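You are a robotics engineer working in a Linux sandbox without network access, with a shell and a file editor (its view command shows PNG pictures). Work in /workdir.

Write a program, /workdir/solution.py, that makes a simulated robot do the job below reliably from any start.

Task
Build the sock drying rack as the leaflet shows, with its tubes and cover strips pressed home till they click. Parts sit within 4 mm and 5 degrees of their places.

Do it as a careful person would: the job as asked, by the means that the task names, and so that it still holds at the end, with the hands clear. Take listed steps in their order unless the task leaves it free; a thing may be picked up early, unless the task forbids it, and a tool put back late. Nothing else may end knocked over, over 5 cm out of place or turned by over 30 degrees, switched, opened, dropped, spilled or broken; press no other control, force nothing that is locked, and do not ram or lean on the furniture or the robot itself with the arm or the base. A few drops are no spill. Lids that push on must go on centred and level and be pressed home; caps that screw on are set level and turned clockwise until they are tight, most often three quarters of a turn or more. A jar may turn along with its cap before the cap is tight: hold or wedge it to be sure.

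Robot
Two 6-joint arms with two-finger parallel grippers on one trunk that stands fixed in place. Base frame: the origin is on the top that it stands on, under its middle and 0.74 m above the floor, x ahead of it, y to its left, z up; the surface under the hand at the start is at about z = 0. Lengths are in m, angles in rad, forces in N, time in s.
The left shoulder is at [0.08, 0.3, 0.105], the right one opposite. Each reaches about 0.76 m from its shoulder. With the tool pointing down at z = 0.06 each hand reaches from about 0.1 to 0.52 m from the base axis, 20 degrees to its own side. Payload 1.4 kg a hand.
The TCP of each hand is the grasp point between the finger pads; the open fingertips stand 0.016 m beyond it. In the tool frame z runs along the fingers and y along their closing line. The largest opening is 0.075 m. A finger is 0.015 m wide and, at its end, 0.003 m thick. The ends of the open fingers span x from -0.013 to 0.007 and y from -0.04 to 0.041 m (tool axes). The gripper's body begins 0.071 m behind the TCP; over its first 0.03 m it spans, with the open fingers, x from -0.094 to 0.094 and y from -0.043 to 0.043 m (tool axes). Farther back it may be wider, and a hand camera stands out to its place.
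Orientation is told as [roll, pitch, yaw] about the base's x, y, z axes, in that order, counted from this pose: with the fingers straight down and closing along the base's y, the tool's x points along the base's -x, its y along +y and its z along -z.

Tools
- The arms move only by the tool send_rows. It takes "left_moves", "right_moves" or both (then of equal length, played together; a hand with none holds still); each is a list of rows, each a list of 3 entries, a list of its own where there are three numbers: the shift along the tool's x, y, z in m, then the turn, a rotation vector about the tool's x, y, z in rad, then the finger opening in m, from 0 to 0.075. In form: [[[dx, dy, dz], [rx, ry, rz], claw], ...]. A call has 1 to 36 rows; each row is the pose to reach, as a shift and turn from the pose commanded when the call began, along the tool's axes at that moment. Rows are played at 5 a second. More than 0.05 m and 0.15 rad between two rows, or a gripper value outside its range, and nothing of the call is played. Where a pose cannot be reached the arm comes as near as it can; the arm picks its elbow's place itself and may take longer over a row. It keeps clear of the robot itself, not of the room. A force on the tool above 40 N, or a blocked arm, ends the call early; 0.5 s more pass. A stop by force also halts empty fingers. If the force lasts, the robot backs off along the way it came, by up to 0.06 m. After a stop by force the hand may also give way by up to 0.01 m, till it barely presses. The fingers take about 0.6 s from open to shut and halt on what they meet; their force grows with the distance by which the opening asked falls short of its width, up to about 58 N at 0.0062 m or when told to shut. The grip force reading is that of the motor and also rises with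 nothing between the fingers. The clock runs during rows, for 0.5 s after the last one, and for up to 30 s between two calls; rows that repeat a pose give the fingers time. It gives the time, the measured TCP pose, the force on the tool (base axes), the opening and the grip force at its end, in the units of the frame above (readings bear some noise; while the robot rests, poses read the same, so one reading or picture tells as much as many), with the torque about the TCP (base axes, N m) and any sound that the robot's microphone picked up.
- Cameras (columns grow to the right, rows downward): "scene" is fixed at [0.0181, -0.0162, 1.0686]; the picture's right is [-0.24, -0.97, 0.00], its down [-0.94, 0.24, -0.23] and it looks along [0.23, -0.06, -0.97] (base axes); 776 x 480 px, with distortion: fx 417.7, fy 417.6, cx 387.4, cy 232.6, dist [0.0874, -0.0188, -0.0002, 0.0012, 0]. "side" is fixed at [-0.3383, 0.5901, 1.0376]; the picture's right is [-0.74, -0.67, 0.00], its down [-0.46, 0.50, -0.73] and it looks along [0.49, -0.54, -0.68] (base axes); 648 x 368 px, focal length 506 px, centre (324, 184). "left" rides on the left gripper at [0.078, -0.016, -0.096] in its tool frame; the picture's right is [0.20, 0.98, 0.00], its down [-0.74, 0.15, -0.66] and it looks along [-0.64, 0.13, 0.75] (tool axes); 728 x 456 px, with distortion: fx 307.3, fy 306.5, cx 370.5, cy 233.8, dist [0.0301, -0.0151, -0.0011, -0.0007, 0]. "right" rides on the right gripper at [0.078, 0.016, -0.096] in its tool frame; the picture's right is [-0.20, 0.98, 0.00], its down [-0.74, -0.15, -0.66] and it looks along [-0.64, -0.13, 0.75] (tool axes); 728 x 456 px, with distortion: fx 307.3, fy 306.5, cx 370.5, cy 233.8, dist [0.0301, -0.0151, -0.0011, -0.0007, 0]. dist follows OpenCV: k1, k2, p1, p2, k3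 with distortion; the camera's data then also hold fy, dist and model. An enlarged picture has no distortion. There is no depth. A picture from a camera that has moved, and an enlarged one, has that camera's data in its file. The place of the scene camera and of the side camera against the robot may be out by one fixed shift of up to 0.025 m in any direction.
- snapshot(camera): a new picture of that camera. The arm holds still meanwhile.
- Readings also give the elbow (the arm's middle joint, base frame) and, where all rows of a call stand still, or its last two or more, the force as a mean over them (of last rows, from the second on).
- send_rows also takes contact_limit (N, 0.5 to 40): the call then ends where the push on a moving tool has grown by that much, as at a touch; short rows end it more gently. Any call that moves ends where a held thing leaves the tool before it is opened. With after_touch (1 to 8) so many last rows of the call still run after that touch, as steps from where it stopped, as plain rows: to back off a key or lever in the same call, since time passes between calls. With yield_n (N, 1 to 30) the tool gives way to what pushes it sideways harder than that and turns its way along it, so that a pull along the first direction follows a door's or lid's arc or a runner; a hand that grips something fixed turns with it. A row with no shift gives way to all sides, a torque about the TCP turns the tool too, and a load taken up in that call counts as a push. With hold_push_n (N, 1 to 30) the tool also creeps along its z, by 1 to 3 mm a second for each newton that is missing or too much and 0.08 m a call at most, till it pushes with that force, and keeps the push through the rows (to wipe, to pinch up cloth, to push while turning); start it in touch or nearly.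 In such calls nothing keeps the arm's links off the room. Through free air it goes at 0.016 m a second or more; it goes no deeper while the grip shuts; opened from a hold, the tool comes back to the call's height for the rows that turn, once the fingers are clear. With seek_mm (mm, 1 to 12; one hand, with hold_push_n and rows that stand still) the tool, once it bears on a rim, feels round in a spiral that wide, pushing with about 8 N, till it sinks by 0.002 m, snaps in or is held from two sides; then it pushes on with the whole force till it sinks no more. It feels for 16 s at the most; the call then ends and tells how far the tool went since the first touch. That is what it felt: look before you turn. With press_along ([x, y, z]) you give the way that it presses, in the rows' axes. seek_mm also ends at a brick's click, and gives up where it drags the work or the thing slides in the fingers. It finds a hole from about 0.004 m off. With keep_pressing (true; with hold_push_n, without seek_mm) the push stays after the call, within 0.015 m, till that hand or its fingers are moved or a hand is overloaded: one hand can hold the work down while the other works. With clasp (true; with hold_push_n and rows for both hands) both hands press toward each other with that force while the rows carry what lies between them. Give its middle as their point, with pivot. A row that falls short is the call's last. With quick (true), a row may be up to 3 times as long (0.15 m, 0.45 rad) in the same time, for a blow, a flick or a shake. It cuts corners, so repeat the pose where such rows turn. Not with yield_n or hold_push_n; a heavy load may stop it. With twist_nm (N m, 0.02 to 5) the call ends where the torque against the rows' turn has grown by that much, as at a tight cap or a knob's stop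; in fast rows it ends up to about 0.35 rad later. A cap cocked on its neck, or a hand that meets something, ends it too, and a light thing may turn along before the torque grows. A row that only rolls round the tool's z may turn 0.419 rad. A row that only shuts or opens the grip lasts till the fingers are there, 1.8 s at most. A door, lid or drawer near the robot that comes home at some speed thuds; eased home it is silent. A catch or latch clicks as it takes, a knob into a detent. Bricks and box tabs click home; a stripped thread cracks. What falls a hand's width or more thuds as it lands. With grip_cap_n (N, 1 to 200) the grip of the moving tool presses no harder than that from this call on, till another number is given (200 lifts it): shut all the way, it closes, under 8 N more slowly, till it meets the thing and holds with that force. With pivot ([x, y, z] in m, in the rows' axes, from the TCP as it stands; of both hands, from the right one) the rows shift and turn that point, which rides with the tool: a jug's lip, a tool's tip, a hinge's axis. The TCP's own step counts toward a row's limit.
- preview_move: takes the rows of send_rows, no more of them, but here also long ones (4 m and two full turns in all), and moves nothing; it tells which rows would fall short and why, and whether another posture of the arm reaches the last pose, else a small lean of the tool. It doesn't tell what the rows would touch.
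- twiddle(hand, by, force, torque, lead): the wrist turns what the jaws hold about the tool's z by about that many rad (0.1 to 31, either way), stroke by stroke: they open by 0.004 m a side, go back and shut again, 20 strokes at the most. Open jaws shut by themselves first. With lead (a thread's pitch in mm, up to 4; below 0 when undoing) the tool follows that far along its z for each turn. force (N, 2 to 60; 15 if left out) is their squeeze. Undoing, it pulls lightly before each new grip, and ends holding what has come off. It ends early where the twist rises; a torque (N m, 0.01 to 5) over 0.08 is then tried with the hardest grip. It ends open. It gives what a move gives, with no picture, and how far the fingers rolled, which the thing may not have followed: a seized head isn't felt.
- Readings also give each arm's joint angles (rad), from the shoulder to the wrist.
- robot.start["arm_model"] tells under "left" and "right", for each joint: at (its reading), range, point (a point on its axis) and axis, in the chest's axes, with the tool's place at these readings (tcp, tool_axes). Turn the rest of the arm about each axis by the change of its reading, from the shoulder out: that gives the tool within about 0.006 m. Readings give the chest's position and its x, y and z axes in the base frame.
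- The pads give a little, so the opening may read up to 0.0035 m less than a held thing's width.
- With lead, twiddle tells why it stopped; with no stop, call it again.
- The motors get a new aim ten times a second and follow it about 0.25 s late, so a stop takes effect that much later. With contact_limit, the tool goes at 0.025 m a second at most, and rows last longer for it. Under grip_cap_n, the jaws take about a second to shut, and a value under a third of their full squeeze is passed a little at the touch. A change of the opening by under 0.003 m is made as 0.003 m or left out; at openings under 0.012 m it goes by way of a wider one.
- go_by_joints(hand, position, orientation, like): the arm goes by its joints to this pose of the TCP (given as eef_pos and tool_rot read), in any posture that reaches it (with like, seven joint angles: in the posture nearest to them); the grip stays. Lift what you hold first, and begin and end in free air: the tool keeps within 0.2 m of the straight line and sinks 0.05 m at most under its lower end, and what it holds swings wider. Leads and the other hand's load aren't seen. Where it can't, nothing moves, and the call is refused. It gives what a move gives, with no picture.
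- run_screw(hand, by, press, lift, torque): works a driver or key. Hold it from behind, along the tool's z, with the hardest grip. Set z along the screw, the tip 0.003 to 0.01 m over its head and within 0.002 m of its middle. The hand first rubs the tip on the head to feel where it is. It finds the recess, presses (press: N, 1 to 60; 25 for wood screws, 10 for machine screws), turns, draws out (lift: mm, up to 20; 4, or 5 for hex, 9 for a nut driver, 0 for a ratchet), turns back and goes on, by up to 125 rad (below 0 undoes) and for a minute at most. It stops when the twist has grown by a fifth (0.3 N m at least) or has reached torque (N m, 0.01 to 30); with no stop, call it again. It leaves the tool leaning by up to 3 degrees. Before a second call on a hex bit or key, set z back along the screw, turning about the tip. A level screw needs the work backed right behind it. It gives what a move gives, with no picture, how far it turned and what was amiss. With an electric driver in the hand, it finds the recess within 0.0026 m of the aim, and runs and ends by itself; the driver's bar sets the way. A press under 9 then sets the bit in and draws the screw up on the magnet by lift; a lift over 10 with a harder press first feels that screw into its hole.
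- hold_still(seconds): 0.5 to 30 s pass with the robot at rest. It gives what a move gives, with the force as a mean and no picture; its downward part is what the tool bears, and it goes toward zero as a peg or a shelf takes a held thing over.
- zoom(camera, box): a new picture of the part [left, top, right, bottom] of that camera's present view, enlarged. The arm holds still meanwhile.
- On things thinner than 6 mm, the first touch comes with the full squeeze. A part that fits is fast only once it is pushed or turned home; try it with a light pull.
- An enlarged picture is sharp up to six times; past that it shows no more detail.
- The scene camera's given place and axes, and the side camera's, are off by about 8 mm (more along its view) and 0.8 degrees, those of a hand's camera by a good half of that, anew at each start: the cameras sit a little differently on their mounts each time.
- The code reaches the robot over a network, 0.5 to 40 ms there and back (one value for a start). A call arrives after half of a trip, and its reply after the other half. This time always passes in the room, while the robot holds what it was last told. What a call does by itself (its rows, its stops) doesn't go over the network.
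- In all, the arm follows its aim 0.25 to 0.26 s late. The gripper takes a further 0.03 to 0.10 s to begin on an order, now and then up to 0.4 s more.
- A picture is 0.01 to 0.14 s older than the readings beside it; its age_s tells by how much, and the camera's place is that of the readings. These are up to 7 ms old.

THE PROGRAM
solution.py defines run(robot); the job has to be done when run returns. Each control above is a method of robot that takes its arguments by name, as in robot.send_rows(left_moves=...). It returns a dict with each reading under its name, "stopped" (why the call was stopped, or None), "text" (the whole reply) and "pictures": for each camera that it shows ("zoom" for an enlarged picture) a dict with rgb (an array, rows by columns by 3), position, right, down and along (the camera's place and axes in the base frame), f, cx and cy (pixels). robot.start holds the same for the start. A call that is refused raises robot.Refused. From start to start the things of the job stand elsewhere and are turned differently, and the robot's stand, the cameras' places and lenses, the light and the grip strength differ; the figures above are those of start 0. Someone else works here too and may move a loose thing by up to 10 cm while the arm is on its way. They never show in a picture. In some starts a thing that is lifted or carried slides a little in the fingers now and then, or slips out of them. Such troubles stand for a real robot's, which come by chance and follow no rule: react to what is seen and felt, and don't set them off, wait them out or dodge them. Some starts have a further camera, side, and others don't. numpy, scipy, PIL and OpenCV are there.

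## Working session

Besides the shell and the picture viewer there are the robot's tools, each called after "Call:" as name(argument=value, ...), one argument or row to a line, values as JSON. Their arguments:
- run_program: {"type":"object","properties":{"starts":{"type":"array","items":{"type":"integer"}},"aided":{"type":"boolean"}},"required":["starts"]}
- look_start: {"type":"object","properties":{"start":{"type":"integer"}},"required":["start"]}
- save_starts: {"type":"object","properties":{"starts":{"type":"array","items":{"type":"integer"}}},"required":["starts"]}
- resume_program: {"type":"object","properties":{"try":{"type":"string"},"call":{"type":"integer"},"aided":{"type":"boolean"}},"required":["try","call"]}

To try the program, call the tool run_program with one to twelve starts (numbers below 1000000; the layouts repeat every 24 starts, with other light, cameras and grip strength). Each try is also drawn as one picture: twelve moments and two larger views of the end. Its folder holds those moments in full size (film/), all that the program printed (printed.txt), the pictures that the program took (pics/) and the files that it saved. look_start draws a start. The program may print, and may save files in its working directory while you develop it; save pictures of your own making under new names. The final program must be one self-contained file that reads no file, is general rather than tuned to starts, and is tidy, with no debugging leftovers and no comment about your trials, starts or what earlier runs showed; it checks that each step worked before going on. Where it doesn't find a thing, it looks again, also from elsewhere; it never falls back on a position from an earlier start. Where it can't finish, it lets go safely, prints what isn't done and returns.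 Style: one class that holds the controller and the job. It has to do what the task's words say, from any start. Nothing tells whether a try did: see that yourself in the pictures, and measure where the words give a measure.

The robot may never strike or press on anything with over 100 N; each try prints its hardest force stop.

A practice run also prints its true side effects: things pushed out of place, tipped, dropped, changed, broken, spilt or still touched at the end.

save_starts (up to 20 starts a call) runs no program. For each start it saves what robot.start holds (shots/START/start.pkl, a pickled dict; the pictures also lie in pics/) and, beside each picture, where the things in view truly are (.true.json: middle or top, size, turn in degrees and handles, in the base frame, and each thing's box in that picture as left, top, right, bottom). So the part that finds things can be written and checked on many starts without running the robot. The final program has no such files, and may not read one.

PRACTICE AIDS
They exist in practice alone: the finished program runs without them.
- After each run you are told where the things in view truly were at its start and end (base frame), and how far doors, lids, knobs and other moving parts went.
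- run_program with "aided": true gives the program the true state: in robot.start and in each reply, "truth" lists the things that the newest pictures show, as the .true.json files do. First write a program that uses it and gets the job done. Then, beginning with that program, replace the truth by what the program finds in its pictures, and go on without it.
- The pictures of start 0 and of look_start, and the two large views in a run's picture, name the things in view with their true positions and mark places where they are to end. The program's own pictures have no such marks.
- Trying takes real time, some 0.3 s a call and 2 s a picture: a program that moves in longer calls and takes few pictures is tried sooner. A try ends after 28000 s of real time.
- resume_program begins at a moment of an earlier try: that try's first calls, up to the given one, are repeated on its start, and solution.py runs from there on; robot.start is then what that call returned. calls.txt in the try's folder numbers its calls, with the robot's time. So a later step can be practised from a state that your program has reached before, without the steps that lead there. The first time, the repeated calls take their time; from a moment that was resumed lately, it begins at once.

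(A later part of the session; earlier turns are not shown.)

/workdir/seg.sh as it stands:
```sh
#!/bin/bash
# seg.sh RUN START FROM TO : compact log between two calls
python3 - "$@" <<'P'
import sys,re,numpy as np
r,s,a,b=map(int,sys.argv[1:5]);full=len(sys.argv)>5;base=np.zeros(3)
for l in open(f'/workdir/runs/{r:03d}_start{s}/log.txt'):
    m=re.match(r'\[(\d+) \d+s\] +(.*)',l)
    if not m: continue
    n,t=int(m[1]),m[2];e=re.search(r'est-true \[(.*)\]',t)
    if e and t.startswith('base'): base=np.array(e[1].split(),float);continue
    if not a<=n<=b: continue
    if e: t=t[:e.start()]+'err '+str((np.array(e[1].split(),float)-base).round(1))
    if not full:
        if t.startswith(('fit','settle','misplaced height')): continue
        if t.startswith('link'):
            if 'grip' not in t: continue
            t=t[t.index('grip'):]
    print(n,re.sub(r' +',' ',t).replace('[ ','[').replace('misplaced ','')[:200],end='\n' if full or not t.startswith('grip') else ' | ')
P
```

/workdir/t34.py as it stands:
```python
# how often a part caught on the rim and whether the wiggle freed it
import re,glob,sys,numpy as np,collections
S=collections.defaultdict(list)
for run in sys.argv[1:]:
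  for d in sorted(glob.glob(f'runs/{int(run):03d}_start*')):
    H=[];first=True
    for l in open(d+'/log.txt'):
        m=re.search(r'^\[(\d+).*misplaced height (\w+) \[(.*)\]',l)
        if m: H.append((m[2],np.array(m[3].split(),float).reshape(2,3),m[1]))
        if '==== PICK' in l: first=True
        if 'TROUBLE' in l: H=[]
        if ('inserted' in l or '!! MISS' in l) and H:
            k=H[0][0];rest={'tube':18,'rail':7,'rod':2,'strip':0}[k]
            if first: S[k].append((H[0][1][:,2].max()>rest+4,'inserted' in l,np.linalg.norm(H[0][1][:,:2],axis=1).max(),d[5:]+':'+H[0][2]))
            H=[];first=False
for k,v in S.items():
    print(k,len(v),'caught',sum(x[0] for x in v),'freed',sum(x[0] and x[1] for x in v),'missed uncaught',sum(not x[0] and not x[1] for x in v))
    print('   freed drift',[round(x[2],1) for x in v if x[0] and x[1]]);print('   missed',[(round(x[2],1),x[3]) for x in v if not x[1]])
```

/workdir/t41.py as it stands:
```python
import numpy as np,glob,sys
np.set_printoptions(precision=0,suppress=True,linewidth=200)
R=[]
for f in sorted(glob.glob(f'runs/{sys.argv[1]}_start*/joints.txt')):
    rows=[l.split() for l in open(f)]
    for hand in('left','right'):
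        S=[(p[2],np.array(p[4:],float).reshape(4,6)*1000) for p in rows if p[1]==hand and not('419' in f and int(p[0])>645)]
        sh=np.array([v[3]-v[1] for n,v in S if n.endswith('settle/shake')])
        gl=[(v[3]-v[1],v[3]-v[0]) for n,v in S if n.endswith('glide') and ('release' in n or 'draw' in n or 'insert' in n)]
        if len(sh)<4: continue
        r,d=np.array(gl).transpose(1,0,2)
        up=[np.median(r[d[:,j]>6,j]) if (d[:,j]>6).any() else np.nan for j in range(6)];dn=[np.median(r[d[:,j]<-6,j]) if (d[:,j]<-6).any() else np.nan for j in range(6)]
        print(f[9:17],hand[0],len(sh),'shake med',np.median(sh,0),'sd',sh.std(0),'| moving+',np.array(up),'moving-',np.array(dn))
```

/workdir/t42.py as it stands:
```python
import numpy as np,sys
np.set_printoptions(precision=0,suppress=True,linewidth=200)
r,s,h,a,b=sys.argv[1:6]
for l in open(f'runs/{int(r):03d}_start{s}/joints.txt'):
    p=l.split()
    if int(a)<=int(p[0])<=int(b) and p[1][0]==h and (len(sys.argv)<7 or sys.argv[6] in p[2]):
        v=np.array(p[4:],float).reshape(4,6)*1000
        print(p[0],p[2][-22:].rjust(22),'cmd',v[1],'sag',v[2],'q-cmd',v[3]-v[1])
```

Call:
run_program(
  starts=[404,419,500,501,502,503,504,505,506,507,508,509],
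  aided=true,
)

```text
start 404: the program ran to its end; ended at 1428 s after 709 calls; force stops 0; side effects: none; picture: runs/028_start404/film.png
truly, at the start (base frame, m): rack base middle [0.202, 0.007, 0.017], turned 98.0 degrees; notched rail middle [0.323, -0.392, 0.024], turned -176.0 degrees; notched rail middle [0.399, -0.282, 0.024], turned -1.0 degrees; drying rod middle [0.279, 0.324, 0.023], turned -63.0 degrees; drying rod middle [0.309, 0.34, 0.023], turned -63.0 degrees; drying rod middle [0.339, 0.355, 0.023], turned -63.0 degrees; drying rod middle [0.37, 0.371, 0.023], turned -63.0 degrees; drying rod middle [0.4, 0.386, 0.023], turned -63.0 degrees; drying rod middle [0.43, 0.401, 0.023], turned -63.0 degrees; upright tube middle [0.475, -0.223, 0.085], turned -88.0 degrees; upright tube middle [0.477, -0.283, 0.085], turned -88.0 degrees; upright tube middle [0.48, -0.343, 0.085], turned -87.0 degrees; upright tube middle [0.482, -0.402, 0.085], turned -88.0 degrees; cover strip middle [0.154, -0.315, 0.005], turned 173.0 degrees; cover strip middle [0.258, -0.283, 0.005], turned -7.0 degrees; tube holder middle [0.479, -0.312, 0.016], turned -88.0 degrees
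truly, at the end (base frame, m): rack base middle [0.202, 0.007, 0.017], turned 98.0 degrees; notched rail middle [0.216, -0.104, 0.174], turned -82.0 degrees; notched rail middle [0.186, 0.118, 0.174], turned -83.0 degrees; drying rod middle [0.184, 0.005, 0.183], turned -82.0 degrees; drying rod middle [0.117, -0.004, 0.183], turned -82.0 degrees; drying rod middle [0.217, 0.009, 0.183], turned -82.0 degrees; drying rod middle [0.251, 0.013, 0.183], turned -82.0 degrees; drying rod middle [0.15, 0.0, 0.183], turned 98.0 degrees; drying rod middle [0.285, 0.017, 0.183], turned 98.0 degrees; upright tube middle [0.112, 0.108, 0.086], turned 107.0 degrees; upright tube middle [0.262, 0.128, 0.086], turned -87.0 degrees; upright tube middle [0.292, -0.094, 0.086], turned 15.0 degrees; upright tube middle [0.141, -0.114, 0.086], turned -28.0 degrees; cover strip middle [0.216, -0.104, 0.194], turned 97.0 degrees; cover strip middle [0.186, 0.118, 0.194], turned -83.0 degrees
stopped in row 6 (right hand): the held thing left the tool; the commanded pose is now the measured one
real 1649 cpu 135 {'send_rows': (411, 1231), 'snapshotscene': (21, 18), 'zoomscene': (118, 93), 'snapshotleft': (40, 37), 'snapshotright': (51, 40), 'zoomleft': (36, 25), 'zoomright': (28, 21), 'go_by_joints': (3, 2), 'hold_still': (1, 1)}

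start 419: the program ran to its end; ended at 1584 s after 825 calls; force stops 0; side effects: none; picture: runs/028_start419/film.png
truly, at the start (base frame, m): rack base middle [0.278, -0.225, 0.017], turned 177.0 degrees; notched rail middle [0.405, -0.771, 0.024], turned 115.0 degrees; notched rail middle [0.303, -0.578, 0.024], turned -4.0 degrees; drying rod middle [0.209, 0.059, 0.023], turned -79.0 degrees; drying rod middle [0.243, 0.065, 0.023], turned -79.0 degrees; drying rod middle [0.276, 0.072, 0.023], turned -79.0 degrees; drying rod middle [0.309, 0.078, 0.023], turned -79.0 degrees; drying rod middle [0.343, 0.085, 0.023], turned -79.0 degrees; drying rod middle [0.376, 0.092, 0.023], turned -79.0 degrees; upright tube middle [0.476, -0.481, 0.085], turned -98.0 degrees; upright tube middle [0.468, -0.54, 0.085], turned -98.0 degrees; upright tube middle [0.46, -0.6, 0.085], turned -98.0 degrees; upright tube middle [0.453, -0.659, 0.085], turned -98.0 degrees; cover strip middle [0.204, -0.575, 0.005], turned 2.0 degrees; cover strip middle [0.099, -0.535, 0.005], turned -146.0 degrees; small hanger middle [0.447, 0.425, 0.005], turned -90.0 degrees
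truly, at the end (base frame, m): rack base middle [0.279, -0.225, 0.017], turned 177.0 degrees; notched rail middle [0.39, -0.231, 0.174], turned 177.0 degrees; notched rail middle [0.166, -0.219, 0.174], turned 177.0 degrees; drying rod middle [0.278, -0.208, 0.183], turned 177.0 degrees; drying rod middle [0.28, -0.14, 0.183], turned 177.0 degrees; drying rod middle [0.279, -0.174, 0.183], turned 177.0 degrees; drying rod middle [0.277, -0.242, 0.183], turned 177.0 degrees; drying rod middle [0.274, -0.31, 0.183], turned 177.0 degrees; drying rod middle [0.275, -0.276, 0.183], turned 177.0 degrees; upright tube middle [0.163, -0.295, 0.086], turned -100.0 degrees; upright tube middle [0.171, -0.143, 0.086], turned -105.0 degrees; upright tube middle [0.394, -0.154, 0.086], turned 1.0 degrees; upright tube middle [0.387, -0.306, 0.086], turned 22.0 degrees; cover strip middle [0.166, -0.219, 0.194], turned 177.0 degrees; cover strip middle [0.39, -0.231, 0.194], turned -3.0 degrees
real 1907 cpu 153 {'send_rows': (454, 1422), 'snapshotscene': (21, 17), 'zoomscene': (136, 100), 'snapshotleft': (6, 9), 'snapshotright': (114, 87), 'zoomleft': (94, 61)}

start 500: the program ran to its end; ended at 910 s after 778 calls; force stops 0; side effects: none; picture: runs/028_start500/film.png
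truly, at the start (base frame, m): rack base middle [0.202, 0.007, 0.017], turned 98.0 degrees; notched rail middle [0.323, -0.392, 0.024], turned -176.0 degrees; notched rail middle [0.399, -0.282, 0.024], turned -1.0 degrees; drying rod middle [0.279, 0.324, 0.023], turned -63.0 degrees; drying rod middle [0.309, 0.34, 0.023], turned -63.0 degrees; drying rod middle [0.339, 0.355, 0.023], turned -63.0 degrees; drying rod middle [0.37, 0.371, 0.023], turned -63.0 degrees; drying rod middle [0.4, 0.386, 0.023], turned -63.0 degrees; drying rod middle [0.43, 0.401, 0.023], turned -63.0 degrees; upright tube middle [0.475, -0.223, 0.085], turned -88.0 degrees; upright tube middle [0.477, -0.283, 0.085], turned -88.0 degrees; upright tube middle [0.479, -0.343, 0.085], turned -85.0 degrees; upright tube middle [0.482, -0.402, 0.085], turned -88.0 degrees; cover strip middle [0.154, -0.315, 0.005], turned 173.0 degrees; cover strip middle [0.258, -0.283, 0.005], turned -7.0 degrees; tube holder middle [0.479, -0.312, 0.016], turned -88.0 degrees
truly, at the end (base frame, m): rack base middle [0.197, 0.003, 0.017], turned 96.0 degrees; notched rail middle [0.323, -0.392, 0.024], turned -176.0 degrees; notched rail middle [0.399, -0.282, 0.024], turned -1.0 degrees; drying rod middle [0.279, 0.324, 0.023], turned -63.0 degrees; drying rod middle [0.309, 0.34, 0.023], turned -63.0 degrees; drying rod middle [0.339, 0.355, 0.023], turned -63.0 degrees; drying rod middle [0.37, 0.371, 0.023], turned -63.0 degrees; drying rod middle [0.4, 0.386, 0.023], turned -63.0 degrees; drying rod middle [0.43, 0.401, 0.023], turned -63.0 degrees; upright tube middle [0.284, -0.101, 0.086], turned 19.0 degrees; upright tube middle [0.476, -0.249, 0.085], turned -87.0 degrees; upright tube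 middle [0.478, -0.309, 0.085], turned -85.0 degrees; upright tube middle [0.262, 0.122, 0.086], turned 17.0 degrees; cover strip middle [0.154, -0.315, 0.005], turned 173.0 degrees; cover strip middle [0.258, -0.283, 0.005], turned -7.0 degrees
the fingers missed the tube
the fingers missed the tube
the fingers missed the tube
the tube is no longer where it was
the fingers missed the tube
the fingers missed the tube
the fingers missed the tube
the fingers missed the tube
the fingers missed the tube
Not done: tube, tube, rail, rail, rod, rod, rod, rod, rod, rod, strip, strip
real 1238 cpu 181 {'send_rows': (208, 529), 'snapshotscene': (28, 25), 'zoomscene': (435, 344), 'snapshotleft': (14, 14), 'snapshotright': (24, 25), 'zoomleft': (53, 39), 'go_by_joints': (16, 10)}

start 501: the program ran to its end; ended at 1231 s after 714 calls; force stops 0; side effects: none; picture: runs/028_start501/film.png
truly, at the start (base frame, m): rack base middle [0.353, 0.172, 0.017], turned 2.0 degrees; notched rail middle [0.565, -0.106, 0.024], turned -11.0 degrees; notched rail middle [0.325, -0.118, 0.024], turned -1.0 degrees; drying rod middle [0.241, 0.59, 0.023], turned -115.0 degrees; drying rod middle [0.272, 0.575, 0.023], turned -115.0 degrees; drying rod middle [0.303, 0.561, 0.023], turned -115.0 degrees; drying rod middle [0.333, 0.547, 0.023], turned -115.0 degrees; drying rod middle [0.364, 0.532, 0.023], turned -115.0 degrees; drying rod middle [0.395, 0.518, 0.023], turned -115.0 degrees; upright tube middle [0.412, -0.006, 0.085], turned -90.0 degrees; upright tube middle [0.412, -0.066, 0.085], turned -90.0 degrees; upright tube middle [0.412, -0.126, 0.085], turned -90.0 degrees; upright tube middle [0.413, -0.186, 0.085], turned -90.0 degrees; cover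 strip middle [0.088, 0.002, 0.005], turned 179.0 degrees; cover strip middle [0.27, -0.109, 0.005], turned 2.0 degrees; tube holder middle [0.412, -0.096, 0.016], turned -90.0 degrees
truly, at the end (base frame, m): rack base middle [0.352, 0.172, 0.017], turned 2.0 degrees; notched rail middle [0.465, 0.176, 0.174], turned 2.0 degrees; notched rail middle [0.24, 0.167, 0.174], turned 3.0 degrees; drying rod middle [0.348, 0.257, 0.183], turned -178.0 degrees; drying rod middle [0.3, 0.324, 0.02], turned -117.0 degrees; drying rod middle [0.351, 0.222, 0.183], turned -178.0 degrees; drying rod middle [0.353, 0.189, 0.183], turned -178.0 degrees; drying rod middle [0.354, 0.121, 0.183], turned -178.0 degrees; drying rod middle [0.353, 0.154, 0.183], turned -178.0 degrees; upright tube middle [0.468, 0.101, 0.086], turned 55.0 degrees; upright tube middle [0.461, 0.252, 0.086], turned -30.0 degrees; upright tube middle [0.237, 0.243, 0.086], turned -105.0 degrees; upright tube middle [0.244, 0.091, 0.086], turned -59.0 degrees; cover strip middle [0.088, 0.002, 0.005], turned 179.0 degrees; cover strip middle [0.27, -0.109, 0.005], turned 2.0 degrees
stopped in row 7 (right hand): the held thing left the tool; the commanded pose is now the measured one
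the rail has slipped out of the fingers
the rod has slipped out of the fingers
the place is out of reach
the place is out of reach
the place is out of reach
the place is out of reach
the place is out of reach
the place is out of reach
the place is out of reach
Not done: rod, strip, strip
real 1512 cpu 199 {'send_rows': (328, 938), 'snapshotscene': (28, 55), 'zoomscene': (222, 158), 'snapshotleft': (62, 47), 'snapshotright': (13, 16), 'zoomleft': (5, 3), 'zoomright': (46, 30), 'go_by_joints': (7, 6), 'hold_still': (3, 3)}

start 502: the program ran to its end; ended at 1512 s after 788 calls; force stops 0; side effects: none; picture: runs/028_start502/film.png
truly, at the start (base frame, m): rack base middle [0.314, 0.128, 0.017], turned -89.0 degrees; notched rail middle [0.297, -0.147, 0.024], turned -13.0 degrees; notched rail middle [0.391, -0.14, 0.024], turned 3.0 degrees; drying rod middle [0.23, 0.482, 0.023], turned -102.0 degrees; drying rod middle [0.263, 0.475, 0.023], turned -102.0 degrees; drying rod middle [0.297, 0.468, 0.023], turned -102.0 degrees; drying rod middle [0.33, 0.461, 0.023], turned -102.0 degrees; drying rod middle [0.363, 0.455, 0.023], turned -102.0 degrees; drying rod middle [0.397, 0.448, 0.023], turned -102.0 degrees; upright tube middle [0.49, -0.013, 0.085], turned -94.0 degrees; upright tube middle [0.486, -0.073, 0.085], turned -94.0 degrees; upright tube middle [0.481, -0.133, 0.085], turned -94.0 degrees; upright tube middle [0.477, -0.193, 0.085], turned -94.0 degrees; cover strip middle [0.046, -0.104, 0.005], turned 71.0 degrees; cover strip middle [0.326, -0.359, 0.005], turned -103.0 degrees; rod rest middle [0.314, 0.465, 0.013], turned -102.0 degrees
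truly, at the end (base frame, m): rack base middle [0.308, 0.129, 0.017], turned -87.0 degrees; notched rail middle [0.302, 0.241, 0.174], turned 93.0 degrees; notched rail middle [0.314, 0.018, 0.174], turned -87.0 degrees; drying rod middle [0.256, 0.127, 0.183], turned 93.0 degrees; drying rod middle [0.223, 0.124, 0.183], turned 93.0 degrees; drying rod middle [0.393, 0.134, 0.183], turned 93.0 degrees; drying rod middle [0.359, 0.132, 0.183], turned 93.0 degrees; drying rod middle [0.324, 0.13, 0.183], turned 93.0 degrees; drying rod middle [0.291, 0.127, 0.183], turned 93.0 degrees; upright tube middle [0.226, 0.237, 0.086], turned -133.0 degrees; upright tube middle [0.378, 0.245, 0.086], turned -147.0 degrees; upright tube middle [0.39, 0.021, 0.086], turned -48.0 degrees; upright tube middle [0.239, 0.013, 0.086], turned -36.0 degrees; cover strip middle [0.302, 0.241, 0.194], turned 93.0 degrees; cover strip middle [0.314, 0.018, 0.194], turned -87.0 degrees
the rod has slipped out of the fingers
the strip is no longer where it was
the strip has slipped out of the fingers
real 1774 cpu 143 {'send_rows': (427, 1306), 'snapshotscene': (25, 20), 'zoomscene': (158, 117), 'snapshotleft': (72, 57), 'snapshotright': (28, 23), 'zoomleft': (19, 13), 'zoomright': (52, 33), 'hold_still': (2, 2), 'go_by_joints': (5, 4)}

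start 503: the program ran to its end; ended at 1746 s after 971 calls; force stops 0; side effects: none; picture: runs/028_start503/film.png
truly, at the start (base frame, m): rack base middle [0.319, 0.019, 0.017], turned -102.0 degrees; notched rail middle [0.59, -0.381, 0.024], turned -23.0 degrees; notched rail middle [0.134, 0.036, 0.024], turned -176.0 degrees; drying rod middle [0.195, 0.413, 0.023], turned -111.0 degrees; drying rod middle [0.227, 0.401, 0.023], turned -111.0 degrees; drying rod middle [0.259, 0.389, 0.023], turned -111.0 degrees; drying rod middle [0.291, 0.377, 0.023], turned -111.0 degrees; drying rod middle [0.322, 0.364, 0.023], turned -111.0 degrees; drying rod middle [0.354, 0.352, 0.023], turned -111.0 degrees; upright tube middle [0.443, -0.2, 0.085], turned -93.0 degrees; upright tube middle [0.44, -0.26, 0.085], turned -93.0 degrees; upright tube middle [0.437, -0.32, 0.085], turned -93.0 degrees; upright tube middle [0.434, -0.38, 0.085], turned -93.0 degrees; cover strip middle [0.161, -0.23, 0.005], turned 0.0 degrees; cover strip middle [0.312, -0.257, 0.005], turned 149.0 degrees; tube holder middle [0.438, -0.29, 0.016], turned -93.0 degrees
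truly, at the end (base frame, m): rack base middle [0.319, 0.019, 0.017], turned -101.0 degrees; notched rail middle [0.297, -0.09, 0.174], turned -102.0 degrees; notched rail middle [0.341, 0.128, 0.174], turned -101.0 degrees; drying rod middle [0.369, 0.008, 0.183], turned 79.0 degrees; drying rod middle [0.302, 0.019, 0.183], turned 79.0 degrees; drying rod middle [0.269, 0.03, 0.183], turned 79.0 degrees; drying rod middle [0.335, 0.016, 0.183], turned 78.0 degrees; drying rod middle [0.236, 0.037, 0.183], turned 79.0 degrees; drying rod middle [0.401, 0.0, 0.183], turned 79.0 degrees; upright tube middle [0.371, -0.106, 0.086], turned 4.0 degrees; upright tube middle [0.222, -0.076, 0.086], turned -93.0 degrees; upright tube middle [0.415, 0.114, 0.086], turned 52.0 degrees; upright tube middle [0.266, 0.144, 0.086], turned 19.0 degrees; cover strip middle [0.341, 0.128, 0.194], turned 79.0 degrees; cover strip middle [0.297, -0.09, 0.194], turned 79.0 degrees
the rail has slipped out of the fingers
the rod has slipped out of the fingers
the strip has slipped out of the fingers
the strip is no longer where it was
the fingers missed the strip
the fingers missed the strip
the fingers missed the strip
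the strip is no longer where it was
the fingers missed the strip
real 2039 cpu 192 {'send_rows': (473, 1416), 'snapshotscene': (37, 31), 'zoomscene': (266, 196), 'snapshotleft': (68, 50), 'snapshotright': (38, 36), 'zoomleft': (22, 16), 'zoomright': (49, 29), 'hold_still': (3, 3), 'go_by_joints': (15, 11)}

start 504: the program ran to its end; ended at 468 s after 232 calls; force stops 0; side effects: none; picture: runs/028_start504/film.png
truly, at the start (base frame, m): rack base middle [0.306, -0.188, 0.017], turned -178.0 degrees; notched rail middle [0.338, -0.447, 0.024], turned -7.0 degrees; notched rail middle [0.4, -0.47, 0.024], turned 0.0 degrees; drying rod middle [0.132, 0.109, 0.023], turned -103.0 degrees; drying rod middle [0.165, 0.101, 0.023], turned -103.0 degrees; drying rod middle [0.198, 0.094, 0.023], turned -103.0 degrees; drying rod middle [0.231, 0.086, 0.023], turned -103.0 degrees; drying rod middle [0.264, 0.079, 0.023], turned -103.0 degrees; drying rod middle [0.298, 0.071, 0.023], turned -103.0 degrees; upright tube middle [0.476, -0.413, 0.085], turned -95.0 degrees; upright tube middle [0.471, -0.473, 0.085], turned -95.0 degrees; upright tube middle [0.466, -0.533, 0.085], turned -95.0 degrees; upright tube middle [0.461, -0.593, 0.085], turned -95.0 degrees; cover strip middle [0.118, -0.434, 0.005], turned -92.0 degrees; cover strip middle [0.271, -0.458, 0.005], turned 5.0 degrees; small hanger middle [0.447, 0.525, 0.005], turned -90.0 degrees
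truly, at the end (base frame, m): rack base middle [0.306, -0.188, 0.017], turned -178.0 degrees; notched rail middle [0.342, -0.443, 0.024], turned -5.0 degrees; notched rail middle [0.395, -0.472, 0.024], turned 2.0 degrees; drying rod middle [0.132, 0.109, 0.023], turned -103.0 degrees; drying rod middle [0.165, 0.101, 0.023], turned -103.0 degrees; drying rod middle [0.198, 0.094, 0.023], turned -103.0 degrees; drying rod middle [0.231, 0.086, 0.023], turned -103.0 degrees; drying rod middle [0.264, 0.079, 0.023], turned -103.0 degrees; drying rod middle [0.298, 0.071, 0.023], turned -103.0 degrees; upright tube middle [0.421, -0.259, 0.086], turned 49.0 degrees; upright tube middle [0.191, -0.116, 0.086], turned -13.0 degrees; upright tube middle [0.373, -0.443, 0.047], turned -55.0 degrees; upright tube middle [0.415, -0.107, 0.086], turned -15.0 degrees; cover strip middle [0.118, -0.434, 0.005], turned -92.0 degrees; cover strip middle [0.271, -0.458, 0.005], turned 5.0 degrees
the tube has slipped out of the fingers
the place is out of reach
the place is out of reach
the place is out of reach
the place is out of reach
the place is out of reach
the place is out of reach
the place is out of reach
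Not done: tube, rail, rail, rod, rod, rod, rod, rod, rod, strip, strip
real 601 cpu 95 {'send_rows': (115, 340), 'snapshotscene': (14, 37), 'zoomscene': (60, 48), 'snapshotleft': (5, 6), 'snapshotright': (22, 23), 'zoomleft': (13, 8), 'hold_still': (1, 1), 'go_by_joints': (2, 2)}

start 505: the program ran to its end; ended at 2467 s after 1360 calls; force stops 0; side effects: none; picture: runs/028_start505/film.png
truly, at the start (base frame, m): rack base middle [0.359, 0.235, 0.017], turned -174.0 degrees; notched rail middle [0.314, -0.102, 0.024], turned 0.0 degrees; notched rail middle [0.368, -0.07, 0.024], turned -5.0 degrees; drying rod middle [0.143, 0.588, 0.023], turned -101.0 degrees; drying rod middle [0.176, 0.581, 0.023], turned -101.0 degrees; drying rod middle [0.21, 0.575, 0.023], turned -101.0 degrees; drying rod middle [0.243, 0.568, 0.023], turned -101.0 degrees; drying rod middle [0.277, 0.562, 0.023], turned -101.0 degrees; drying rod middle [0.31, 0.556, 0.023], turned -101.0 degrees; upright tube middle [0.49, 0.038, 0.085], turned -95.0 degrees; upright tube middle [0.485, -0.022, 0.085], turned -95.0 degrees; upright tube middle [0.48, -0.082, 0.085], turned -95.0 degrees; upright tube middle [0.474, -0.142, 0.085], turned -95.0 degrees; cover strip middle [0.137, -0.057, 0.005], turned 29.0 degrees; cover strip middle [0.254, -0.008, 0.005], turned 9.0 degrees; leaflet middle [0.66, 0.201, 0.133], turned -94.0 degrees
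truly, at the end (base frame, m): rack base middle [0.359, 0.234, 0.017], turned -174.0 degrees; notched rail middle [0.469, 0.246, 0.174], turned 6.0 degrees; notched rail middle [0.246, 0.222, 0.174], turned 6.0 degrees; drying rod middle [0.347, 0.318, 0.183], turned -174.0 degrees; drying rod middle [0.354, 0.25, 0.183], turned -174.0 degrees; drying rod middle [0.365, 0.149, 0.183], turned -174.0 degrees; drying rod middle [0.35, 0.284, 0.183], turned -174.0 degrees; drying rod middle [0.358, 0.217, 0.183], turned -174.0 degrees; drying rod middle [0.361, 0.183, 0.183], turned -174.0 degrees; upright tube middle [0.239, 0.298, 0.086], turned 18.0 degrees; upright tube middle [0.462, 0.321, 0.086], turned -26.0 degrees; upright tube middle [0.478, 0.17, 0.086], turned -2.0 degrees; upright tube middle [0.255, 0.147, 0.086], turned -163.0 degrees; cover strip middle [0.246, 0.222, 0.194], turned 6.0 degrees; cover strip middle [0.469, 0.246, 0.194], turned 6.0 degrees
the rail has slipped out of the fingers
the rod has slipped out of the fingers
the strip does not go in
the strip has slipped out of the fingers
the strip does not go in
stopped in row 2 (right hand): the arm was blocked (hand on something outside); the commanded pose is now the measured one
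the fingers missed the strip
the strip does not go in
the strip is no longer where it was
the strip does not click
real 2937 cpu 312 {'send_rows': (644, 2100), 'snapshotscene': (37, 26), 'zoomscene': (339, 221), 'snapshotleft': (160, 110), 'snapshotright': (16, 15), 'zoomleft': (8, 5), 'zoomright': (130, 77), 'hold_still': (6, 6), 'go_by_joints': (20, 17)}

start 506: the program ran to its end; ended at 1558 s after 814 calls; force stops 0; side effects: none; picture: runs/028_start506/film.png
truly, at the start (base frame, m): rack base middle [0.266, 0.066, 0.017], turned -2.0 degrees; notched rail middle [0.35, -0.37, 0.024], turned -177.0 degrees; notched rail middle [0.408, -0.254, 0.024], turned 1.0 degrees; drying rod middle [0.284, 0.321, 0.023], turned -57.0 degrees; drying rod middle [0.313, 0.34, 0.023], turned -57.0 degrees; drying rod middle [0.341, 0.358, 0.023], turned -57.0 degrees; drying rod middle [0.37, 0.377, 0.023], turned -57.0 degrees; drying rod middle [0.398, 0.396, 0.023], turned -57.0 degrees; drying rod middle [0.426, 0.414, 0.023], turned -57.0 degrees; upright tube middle [0.479, -0.212, 0.085], turned -85.0 degrees; upright tube middle [0.484, -0.272, 0.085], turned -85.0 degrees; upright tube middle [0.489, -0.332, 0.085], turned -85.0 degrees; upright tube middle [0.495, -0.392, 0.085], turned -85.0 degrees; cover strip middle [0.08, -0.153, 0.005], turned 49.0 degrees; cover strip middle [0.244, -0.257, 0.005], turned -26.0 degrees; tube holder middle [0.487, -0.302, 0.016], turned -85.0 degrees
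truly, at the end (base frame, m): rack base middle [0.266, 0.065, 0.017], turned -2.0 degrees; notched rail middle [0.378, 0.062, 0.174], turned -2.0 degrees; notched rail middle [0.154, 0.069, 0.174], turned 178.0 degrees; drying rod middle [0.265, 0.049, 0.183], turned -2.0 degrees; drying rod middle [0.267, 0.151, 0.183], turned 178.0 degrees; drying rod middle [0.262, 0.015, 0.183], turned -2.0 degrees; drying rod middle [0.262, -0.019, 0.183], turned -2.0 degrees; drying rod middle [0.267, 0.083, 0.183], turned 178.0 degrees; drying rod middle [0.267, 0.117, 0.183], turned 178.0 degrees; upright tube middle [0.38, 0.138, 0.086], turned -14.0 degrees; upright tube middle [0.156, 0.145, 0.086], turned -67.0 degrees; upright tube middle [0.375, -0.014, 0.086], turned -114.0 degrees; upright tube middle [0.151, -0.007, 0.086], turned 28.0 degrees; cover strip middle [0.154, 0.069, 0.194], turned -2.0 degrees; cover strip middle [0.378, 0.062, 0.194], turned -2.0 degrees
the tube has slipped out of the fingers
the rod has slipped out of the fingers
the strip is no longer where it was
the strip is no longer where it was
the strip has slipped out of the fingers
real 1797 cpu 152 {'send_rows': (434, 1308), 'snapshotscene': (28, 23), 'zoomscene': (176, 131), 'snapshotleft': (48, 38), 'snapshotright': (49, 39), 'zoomleft': (34, 22), 'hold_still': (3, 3), 'go_by_joints': (10, 9), 'zoomright': (32, 19)}

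start 507: the program ran to its end; ended at 1393 s after 751 calls; force stops 0; side effects: none; picture: runs/028_start507/film.png
truly, at the start (base frame, m): rack base middle [0.25, -0.168, 0.017], turned -78.0 degrees; notched rail middle [0.349, -0.5, 0.024], turned 4.0 degrees; notched rail middle [0.4, -0.47, 0.024], turned 0.0 degrees; drying rod middle [0.255, 0.163, 0.023], turned -81.0 degrees; drying rod middle [0.289, 0.168, 0.023], turned -81.0 degrees; drying rod middle [0.322, 0.174, 0.023], turned -81.0 degrees; drying rod middle [0.356, 0.179, 0.023], turned -81.0 degrees; drying rod middle [0.389, 0.185, 0.023], turned -81.0 degrees; drying rod middle [0.423, 0.19, 0.023], turned -81.0 degrees; upright tube middle [0.487, -0.368, 0.085], turned -98.0 degrees; upright tube middle [0.484, -0.427, 0.085], turned -93.0 degrees; upright tube middle [0.482, -0.487, 0.085], turned -93.0 degrees; upright tube middle [0.479, -0.547, 0.085], turned -93.0 degrees; cover strip middle [0.145, -0.523, 0.005], turned -56.0 degrees; cover strip middle [0.291, -0.45, 0.005], turned 4.0 degrees; rod rest middle [0.34, 0.177, 0.013], turned -81.0 degrees
truly, at the end (base frame, m): rack base middle [0.25, -0.168, 0.017], turned -78.0 degrees; notched rail middle [0.227, -0.059, 0.174], turned 102.0 degrees; notched rail middle [0.272, -0.278, 0.174], turned 101.0 degrees; drying rod middle [0.333, -0.151, 0.183], turned -78.0 degrees; drying rod middle [0.199, -0.179, 0.183], turned -78.0 degrees; drying rod middle [0.233, -0.173, 0.183], turned -78.0 degrees; drying rod middle [0.299, -0.159, 0.183], turned -78.0 degrees; drying rod middle [0.266, -0.166, 0.183], turned -78.0 degrees; drying rod middle [0.165, -0.186, 0.183], turned -78.0 degrees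; upright tube middle [0.198, -0.294, 0.086], turned -59.0 degrees; upright tube middle [0.152, -0.074, 0.086], turned -83.0 degrees; upright tube middle [0.301, -0.043, 0.086], turned -108.0 degrees; upright tube middle [0.347, -0.263, 0.086], turned -36.0 degrees; cover strip middle [0.272, -0.278, 0.194], turned 101.0 degrees; cover strip middle [0.502, -0.301, 0.01], turned -23.0 degrees
the rail has slipped out of the fingers
the rod has slipped out of the fingers
the strip has slipped out of the fingers
the strip is no longer where it was
the place is out of reach
the place is out of reach
the place is out of reach
the place is out of reach
the place is out of reach
the place is out of reach
the place is out of reach
Not done: strip
real 1717 cpu 187 {'send_rows': (389, 1168), 'snapshotscene': (30, 43), 'zoomscene': (178, 134), 'snapshotleft': (24, 22), 'snapshotright': (62, 47), 'zoomleft': (43, 27), 'hold_still': (3, 3), 'go_by_joints': (7, 6), 'zoomright': (15, 10)}

start 508: the program ran to its end; ended at 1524 s after 801 calls; force stops 0; side effects: none; picture: runs/028_start508/film.png
truly, at the start (base frame, m): rack base middle [0.364, 0.123, 0.017], turned 105.0 degrees; notched rail middle [0.344, -0.215, 0.024], turned 1.0 degrees; notched rail middle [0.398, -0.179, 0.024], turned -3.0 degrees; drying rod middle [0.154, 0.486, 0.023], turned -102.0 degrees; drying rod middle [0.187, 0.48, 0.023], turned -102.0 degrees; drying rod middle [0.221, 0.473, 0.023], turned -102.0 degrees; drying rod middle [0.254, 0.466, 0.023], turned -102.0 degrees; drying rod middle [0.287, 0.459, 0.023], turned -102.0 degrees; drying rod middle [0.321, 0.452, 0.023], turned -102.0 degrees; upright tube middle [0.479, -0.121, 0.085], turned -85.0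 degrees; upright tube middle [0.484, -0.181, 0.085], turned -85.0 degrees; upright tube middle [0.489, -0.241, 0.085], turned -85.0 degrees; upright tube middle [0.494, -0.301, 0.085], turned -85.0 degrees; cover strip middle [0.078, -0.041, 0.005], turned -179.0 degrees; cover strip middle [0.239, -0.246, 0.005], turned 168.0 degrees; rod rest middle [0.238, 0.469, 0.013], turned -102.0 degrees
truly, at the end (base frame, m): rack base middle [0.364, 0.122, 0.017], turned 104.0 degrees; notched rail middle [0.335, 0.231, 0.174], turned 104.0 degrees; notched rail middle [0.392, 0.013, 0.174], turned -76.0 degrees; drying rod middle [0.314, 0.109, 0.183], turned 105.0 degrees; drying rod middle [0.379, 0.127, 0.183], turned 105.0 degrees; drying rod middle [0.413, 0.134, 0.183], turned 105.0 degrees; drying rod middle [0.446, 0.143, 0.183], turned 104.0 degrees; drying rod middle [0.281, 0.1, 0.183], turned 105.0 degrees; drying rod middle [0.347, 0.118, 0.183], turned 104.0 degrees; upright tube middle [0.409, 0.25, 0.086], turned 18.0 degrees; upright tube middle [0.466, 0.033, 0.086], turned -109.0 degrees; upright tube middle [0.262, 0.212, 0.086], turned 44.0 degrees; upright tube middle [0.318, -0.005, 0.086], turned 5.0 degrees; cover strip middle [0.335, 0.231, 0.194], turned -76.0 degrees; cover strip middle [0.392, 0.013, 0.194], turned 105.0 degrees
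the rod has slipped out of the fingers
the strip has slipped out of the fingers
the strip is no longer where it was
real 1797 cpu 146 {'send_rows': (424, 1320), 'snapshotscene': (25, 19), 'zoomscene': (165, 112), 'snapshotleft': (64, 48), 'snapshotright': (40, 36), 'zoomleft': (29, 19), 'zoomright': (46, 29), 'hold_still': (2, 2), 'go_by_joints': (6, 5)}

start 509: the program ran to its end; ended at 822 s after 506 calls; force stops 0; side effects: none; picture: runs/028_start509/film.png
truly, at the start (base frame, m): rack base middle [0.28, -0.192, 0.017], turned -102.0 degrees; notched rail middle [0.446, -0.163, 0.024], turned 0.0 degrees; notched rail middle [0.355, -0.505, 0.024], turned -180.0 degrees; drying rod middle [0.213, 0.182, 0.023], turned -110.0 degrees; drying rod middle [0.245, 0.171, 0.023], turned -110.0 degrees; drying rod middle [0.277, 0.16, 0.023], turned -110.0 degrees; drying rod middle [0.31, 0.148, 0.023], turned -110.0 degrees; drying rod middle [0.342, 0.137, 0.023], turned -110.0 degrees; drying rod middle [0.374, 0.126, 0.023], turned -110.0 degrees; upright tube middle [0.488, -0.384, 0.085], turned -95.0 degrees; upright tube middle [0.483, -0.444, 0.085], turned -95.0 degrees; upright tube middle [0.478, -0.504, 0.085], turned -95.0 degrees; upright tube middle [0.473, -0.563, 0.085], turned -95.0 degrees; cover strip middle [0.133, -0.495, 0.005], turned -167.0 degrees; cover strip middle [0.254, -0.474, 0.005], turned -4.0 degrees; rod rest middle [0.294, 0.154, 0.013], turned -110.0 degrees
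truly, at the end (base frame, m): rack base middle [0.28, -0.192, 0.017], turned -102.0 degrees; notched rail middle [0.319, -0.025, 0.012], turned 80.0 degrees; notched rail middle [0.257, -0.302, 0.174], turned -102.0 degrees; drying rod middle [0.213, 0.182, 0.023], turned -110.0 degrees; drying rod middle [0.245, 0.171, 0.023], turned -110.0 degrees; drying rod middle [0.277, 0.16, 0.023], turned -110.0 degrees; drying rod middle [0.31, 0.148, 0.023], turned -110.0 degrees; drying rod middle [0.342, 0.137, 0.023], turned -110.0 degrees; drying rod middle [0.383, 0.126, 0.027], turned -115.0 degrees; upright tube middle [0.183, -0.287, 0.086], turned -113.0 degrees; upright tube middle [0.228, -0.067, 0.086], turned -92.0 degrees; upright tube middle [0.332, -0.317, 0.086], turned 18.0 degrees; upright tube middle [0.377, -0.098, 0.086], turned -10.0 degrees; cover strip middle [0.133, -0.495, 0.005], turned -167.0 degrees; cover strip middle [0.254, -0.474, 0.005], turned -4.0 degrees
the rail has slipped out of the fingers
the rail is no longer where it was
the place is out of reach
the fingers missed the rail
the fingers missed the rail
the place is out of reach
the place is out of reach
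the place is out of reach
Not done: rail, rod, rod, rod, rod, rod, rod, strip, strip
real 1004 cpu 89 {'send_rows': (232, 613), 'snapshotscene': (19, 21), 'zoomscene': (180, 170), 'snapshotleft': (5, 8), 'snapshotright': (38, 34), 'zoomleft': (23, 19), 'hold_still': (2, 3), 'go_by_joints': (7, 6)}
```

```bash
cd /workdir; ./brief.sh 28 | sed -E 's/[0-9]+:[lr]-(tube\*|rail|rod)\. //g; s/has slipped out of the fingers/slip/g; s/is no longer where it was/moved/g; s/the place is out of reach/unreach/g; s/the fingers missed the/missed/g' | cut -c1-1300
```

```text
028_start404 552:r-strip. P* 616:r-strip <625 stopped in row 6 (right hand): the held thing left the tool; the comma> <626 LOSE strip [ 132.7 -307.4   50. ]> 644:r-strip. P*
028_start419 190:r-tube M*. 300:r-rail M M. 687:r-strip. P* 755:r-strip. P*
028_start500 86:r-tube <97 DROP tube [ 466.1 -241.3  145.6]> M*. <168 LOSE tube [ 464.  -303.8   85. ]> <168 LOSE tube [ 465.2 -364.4   85. ]> 291:r-tube <298 LOSE tube [232.4  30.3 195. ]> <298 missed tube > 419:l-tube <430 LOSE tube [ 107.6 -153.6   84.7]> <430 missed tube > 462:l-tube <471 LOSE tube [ 112.9 -155.    88.1]> <471 missed tube > 502:l-tube <507 the tube moved > 514:r-tube <525 LOSE tube [ 120.6 -155.3   93.4]> <525 missed tube > 555:l-tube <567 LOSE tube [ 109.2 -153.5   89.2]> <567 missed tube > 627:l-tube <635 LOSE tube [ 111.  -155.1   85.6]> <635 missed tube > 695:l-tube <703 LOSE tube [ 110.2 -155.6   98.1]> <703 missed tube > 763:l-tube <770 LOSE tube [136.7  69.3 199. ]> <770 missed tube >
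028_start501 236:r-rail <248 stopped in row 7 (right hand): the held thing left the tool; the comma> <249 LOSE rail [ 561.4 -112.2   82.7]> 275:r-rail <287 DROP rail [285.3 124.5 296.2]> <288 heard: thud> <289 the rail slip > <290 LOSE rail [286.5 127.5 295.3]> 578:l-rod <586 DROP rod [343.2 254.1 311.4]> <587 heard: thud> <588 the rod slip > <589 LOSE rod [342.5 252.4 313.2]> 702:l-rod <702 unreach > 704:l-rod <704 unreach > 706:l-rod <706 unreach > 708:l-rod <708 unreach > 710:l-rod <710 unreach > 712:l-rod <712 unreach > 714:l-rod <714 unreach >
028_start502 136:l-tube <147 DROP tube [489.6 -55.9 132.4]>*. 329:l-rod <336 DROP rod [260.4 498.   70.3]> <338 the rod slip > <339 LOSE rod [259.  496.9  72.4]> 611:r-strip. P* 674:l-strip <680 the strip moved > <689 LOSE strip [ 43.9 -89.4   5. ]> 699:l-strip <709 DROP strip [ 115.2 -117.    28. ]> <711 the strip slip > <712 LOSE strip [ 114.  -116.8   33.6]> 728:l-strip. P*
028_start503 258:r-rail <268 DROP rail [ 596.5 -384.    56.3]> <270 the rail slip > <271 LOSE rail [ 597.1 -384.1   61.3]> 551:l-rod <558 DROP rod [198.4 413.7  69.2]> <560 the rod slip > <561 LOSE rod [197.3 412.1  71.9]> 630:r-strip <643 DROP strip [301.  -99.3 233.1]> <645 the strip slip > <646 LOSE strip [300.9 -99.8 233.1]> 666:r-strip <671 the strip moved > <679 LOSE strip [ 266.3 -162.7    9.3]> 693:r-strip <700 LOSE strip [ 261.6 -174.6   10.7]> <700 missed strip > 721:l-strip <730 LOSE strip [ 262.4 -174.9   10.5]> <730 missed strip > 751:l-strip <759 LOSE strip [ 261.8 -174.5   10.6]> <759 missed strip > 780:r-strip <786 the strip moved > <794 LOSE strip [ 266.1 -162.9    9.9]> 808:l-strip <818 LOSE strip [ 261.8 -174.5   10.6]> <818 missed strip > 839:l-strip. P* 911:l-strip. P*
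028_start504 92:r-tube <104 DROP tube [ 412.5 -361.8  447.4]> <105 heard: thud> <106 the tube slip > <107 LOSE tube [ 410.2 -359.4  446. ]> 220:l-tube <220 unreach > 222:l-tube <222 unreach > 224:l-tube <224 unreach > 226:l-tube <226 unreach > 228:l-tube <228 unreach > 230:l-tube <230 unreach > 232:l-tube <232 unreach >
028_start505 252:l-rail <265 DROP rail [273.8 217.  227.9]> <266 heard: thud> <267 the rail slip > <268 LOSE rail [272.2 217.3 226.5]> <509 LOSE rod [292.6 568.1  23. ]> <509 LOSE rod [260.1 572.8  23. ]> <509 LOSE rod [159.7 596.2  23. ]> 610:l-rod <618 DROP rod [325.3 471.5 333.7]> <619 heard: thud> <620 the rod slip > <621 LOSE rod [326.1 469.9 333.9]> 647:l-rod M. 778:l-strip M M M <855 the strip does not go in >. P* 912:l-strip <921 DROP strip [261.4  -5.3  47. ]> <923 the strip slip > <924 LOSE strip [260.7  -4.   47.7]> 945:l-strip M M M <1029 the strip does not go in > laid 1068:r-strip <1077 stopped in row 2 (right hand): the arm was blocked (hand on something > 1086:r-strip <1092 LOSE strip [178.  -38.2  17.5]> <1092 missed strip > 1109:l-strip M M M <1189 the strip does not go in > laid 1231:l-strip <1235 the strip moved > <1240 LOSE strip [402.  434.7   2.2]> 1251:l-strip. P <1342 the strip does not click > P*
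028_start506 147:r-tube <155 DROP tube [ 493.1 -267.9  128.3]> <157 the tube slip > <158 LOSE tube [ 491.5 -267.6  130.6]> 348:l-rod <356 DROP rod [315.1 341.9  60.3]> <358 the rod slip > <359 LOSE rod [313.6 341.6  61.5]> 611:r-strip <616 the strip moved > <622 LOSE strip [ 250.1 -256.4    5. ]> 631:l-strip <638 the strip moved > 646:l-strip. P* 717:r-strip <729 DROP strip [  84.2 -151.9   38. ]> <731 the strip slip > <732 LOSE strip [  84.  -153.8   39.2]> 753:r-strip. P*
028_start507 264:r-rail <273 DROP rail [ 391.1 -334.2  256.1]> <274 heard: thud> <275 the rail slip > <276 LOSE rail [ 389.8 -333.2  256.9]> 566:l-rod <575 DROP rod [431.7 180.6  59.3]> <577 the rod slip > <578 LOSE rod [430.4 181.   60.1]> 642:r-strip <653 DROP strip [ 379.  -287.2  430.1]> <654 heard: thud> <655 the strip slip > <656 LOSE strip [ 379.3 -287.9  432. ]> 670:r-strip <674 the strip moved > 678:r-strip. P* 739:l-strip <739 unreach > 741:l-strip <741 unreach > 743:l-strip <743 unreach > 745:l-strip <745 unreach > 747:l-strip <747 unreach > 749:l-strip <749 unreach > 751:l-strip <751 unreach >
028_start508 94:r-tube <102 DROP tube [ 479.2 -189.4  119.5]>*. 426:l-rod <436 DROP rod [363.3 118.4 227.1]> <438 the rod slip > <439 LOSE rod [363.6 118.2 227.6]> 627:r-strip <639 DROP strip [381.3 -75.  272.7]> <640 heard: thud> <641 the strip slip > <642 LOSE strip [382.  -76.4 273.8]> 657:r-strip. P* 716:l-strip <721 the strip moved > <729 LOSE strip [63.7 54.   5. ]> 741:l-strip. P*
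028_start509 217:r-rail <228 DROP rail [311.2 -61.1 221.5]> <230 the rail slip > <231 LOSE rail [311.6 -61.7 220.9]> <238 LOSE rod [382.6 148.1  23. ]> 290:r-rail <295 the rail moved > 302:r-rail <313 unreach > laid 349:r-rail <359 LOSE rail [324.9 -10.4  12.1]> <359 missed rail > 403:r-rail <413 LOSE rail [324.5 -10.4  12.8]> <413 missed rail > 502:l-rail <502 unreach > 504:l-rail <504 unreach > 506:l-rail <506 unreach >
```

```bash
cd /workdir; python3 t41.py 028 | cut -c1-75; python3 t34.py 27 28; ./seg.sh 28 505 778 812 | cut -c1-170; python3 t42.py 28 505 l 778 815 | cut -c1-150
```

```text
tube 93 caught 10 freed 8 missed uncaught 0
   freed drift [np.float64(1.9), np.float64(0.5), np.float64(3.1), np.float64(3.7), np.float64(6.5), np.float64(4.7), np.float64(4.5), np.float64(4.3)]
   missed [(np.float64(4.7), '028_start419:220'), (np.float64(7.1), '028_start500:130')]
rail 44 caught 1 freed 0 missed uncaught 0
   freed drift []
   missed [(np.float64(4.2), '028_start419:343')]
rod 131 caught 5 freed 5 missed uncaught 2
   freed drift [np.float64(3.9), np.float64(2.9), np.float64(3.8), np.float64(2.2), np.float64(3.0)]
   missed [(np.float64(1.6), '027_start401:419'), (np.float64(2.5), '028_start505:680')]
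strip 40 caught 12 freed 8 missed uncaught 0
   freed drift [np.float64(1.2), np.float64(1.3), np.float64(3.1), np.float64(2.3), np.float64(1.5), np.float64(1.4), np.float64(2.1), np.float64(0.7)]
   missed [(np.float64(8.1), '027_start419:667'), (np.float64(1.4), '028_start505:802'), (np.float64(0.6), '028_start505:981'), (np.float64(0.9), '028_start505:1133')]
778 inspect rod [-2. -0.9 -0. -2.1 -0.4 -0.2]
778 inspect rod [-1.4 -1.5 0.6 -1.4 -1.3 0. ]
778 inspect rod [-2.2 -1.3 0.5 -2.3 -0.2 -0.2]
778 inspect rod [-1.8 -1.7 0.3 -1.8 -1.6 -0.6]
778 inspect rod [-2. -0.7 0.3 -2. -0.4 0. ]
778 rod true [362. 183. 183.] tilt 56 err [-0.7 -0.3 -0.3]
778 rod true [365. 148. 183.] tilt 56 err [-0.6 -0.2 -0.3]
778 rod true [354. 250. 183.] tilt 56 err [1.4 0.5 0. ]
778 rod true [348. 317. 183.] tilt 11 err [2. 0.4 0.1]
778 rod true [350. 284. 183.] tilt 11 err [2.1 0.2 -0.1]
778 rod true [359. 216. 183.] tilt 101 err [0.1 0.1 -0.2]
778 ==== PICK left strip [141. -51.4 5. ] grasp [60. 0. 17.5] 38.0
778 turn [0. 0. 0.] q [-136. 25. 204. 22. -15. -23.] guard [30.8]
783 strip true [137. -57. 5.] tilt 0 err [-6.3 2. 0. ]
783 pick strip [-1.4 -1.6 0. 0.3 -0.7 0. ]
785 glide [-0.8 0.1 0.1 -4. -0.3 1.9] F [-0.9, -0.3, 3.0] gap 0.0422 trail [-2.3 -1. -1.8] [0.3 -0.6 -0.3]
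787 glide [0.9 -0.9 -2.2 0.3 1.9 -1.2] F [0.3, 0.0, -3.6] gap 0.0189
787 ==== PLACE strip [0. -0. 39.] [257.9 226.3 189.2]
787 turn [0. 0. 180.] q [-30. -30. 178. 140. 62. 110.] guard [121.5]
790 watcher True [23.5 -106. 162.4] [1.8 -0.7 2.4 0.6 0.9 0.9]
793 rail true [247. 221. 174.] tilt 0 err [0.9 2.8 -1. ]
793 strip true [251. 217. 242.] tilt 7 err [1.6 1.8 -0.7]
797 rail true [247. 221. 174.] tilt 0 err [1.1 3. -1.2]
797 strip true [247. 223. 209.] tilt 2 err [1.4 4.5 -0.8]
797 line_up strip [-2.4 3.2 14.6 3.1 3.8 15.2]
801 rail true [247. 221. 174.] tilt 0 err [1. 3. -1.1]
801 strip true [248. 220. 211.] tilt 1 err [0.4 4.3 -0.9]
801 line_up strip [0.2 0.3 16.7 0.4 0.4 16.7]
802 glide [-1.6 0.6 7.9 -9.8 -24.6 -1.7] F [1.9, 1.1, 7.0] gap 0.0189
804 press 6 [0.8 0.1 7.5 -5.1 -18.9 3. ] F [1.4, 0.83, 11.66]
804 !! MISS
805 glide [1.1 -1. -0.3 -2.3 8.5 -3.9] F [-3.7, -0.1, -3.4] gap 0.0189
808 rail true [247. 221. 174.] tilt 0 err [1.1 2.7 -1.2]
808 strip true [249. 218. 219.] tilt 2 err [1.3 5.1 -0.3]
812 rail true [247. 221. 174.] tilt 0 err [1.1 3.1 -1.2]
812 strip true [246. 219. 211.] tilt 1 err [1.4 5.9 -0.4]
812 line_up strip [-1.7 0.7 17.4 0.2 0.8 17.2]
780  pick/travel/_dropping cmd [-1360.   179.  1929.   392.  -151.  -233.] sag [0. 4. 5. 1. 1. 0.] q-cmd [  8. -21. -20.  28.  13. -13.]
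781 settle/shake/_dropping cmd [-1360.   179.  1929.   392.  -151.  -233.] sag [0. 4. 5. 1. 1. 0.] q-cmd [2. 7. 2. 4. 2. 1.]
784   pick/glide/_dropping cmd [-1354.   259.  2067.   186.  -139.  -225.] sag [1. 6. 3. 3. 2. 1.] q-cmd [ -4. -15. -26.  33. -11.  -9.]
785   pick/glide/_dropping cmd [-1352.   261.  2074.   178.  -136.  -222.] sag [1. 6. 3. 3. 2. 1.] q-cmd [ -6. -17. -19.  25. -13. -12.]
786 advance/pick/_dropping cmd [-1360.   238.  2052.   201.  -151.  -234.] sag [1. 6. 3. 3. 2. 1.] q-cmd [ 0.  5.  2.  5. -2. -1.]
787   pick/glide/_dropping cmd [-1354.   152.  1929.   392.  -145.  -226.] sag [1. 6. 3. 3. 2. 1.] q-cmd [ -0.  31.  24. -25.  -1.  -4.]
788 place/travel/_dropping cmd [-300. -298. 1605. 1492.  621. 1102.] sag [0. 4. 5. 1. 1. 0.] q-cmd [ -4.  -6. -10. -24.  18. -12.]
794 settle/shake/_dropping cmd [-318. -315. 1722. 1405.  592. 1052.] sag [0. 4. 5. 1. 1. 0.] q-cmd [0. 6. 6. 2. 1. 2.]
798 settle/shake/_dropping cmd [-328. -291. 1699. 1431.  602. 1071.] sag [0. 5. 6. 2. 1. 1.] q-cmd [ 2.  3.  4.  0. -1.  2.]
802 insert/glide/_dropping cmd [-334. -332. 1804. 1348.  600. 1064.] sag [ 1.  4.  5.  1. -0.  2.] q-cmd [  7.   3. -29.  29.   3.  10.]
803 insert/shake/_dropping cmd [-330. -308. 1759. 1386.  601. 1070.] sag [ 1.  4.  5.  1. -0.  2.] q-cmd [ 1. -3.  0. -4.  2. -1.]
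804 insert/press/_dropping cmd [-330. -296. 1807. 1395.  560. 1070.] sag [ 1.  4.  5.  1. -0.  2.] q-cmd [  1. -20. -41. -18.  38.  -1.]
805 aw_out/glide/_dropping cmd [-329. -276. 1647. 1464.  599. 1069.] sag [ 1.  4.  5.  1. -0.  2.] q-cmd [  2.  -2.  17. -14.   6.   4.]
809 settle/shake/_dropping cmd [-325. -296. 1707. 1425.  610. 1072.] sag [ 1.  4.  5.  1. -0.  2.] q-cmd [ 0.  3.  0.  3. -5. -2.]
813 settle/shake/_dropping cmd [-324. -288. 1704. 1430.  615. 1082.] sag [ 1.  4.  2.  2. -3. -1.] q-cmd [ 2.  5.  7. -2.  0.  3.]
```

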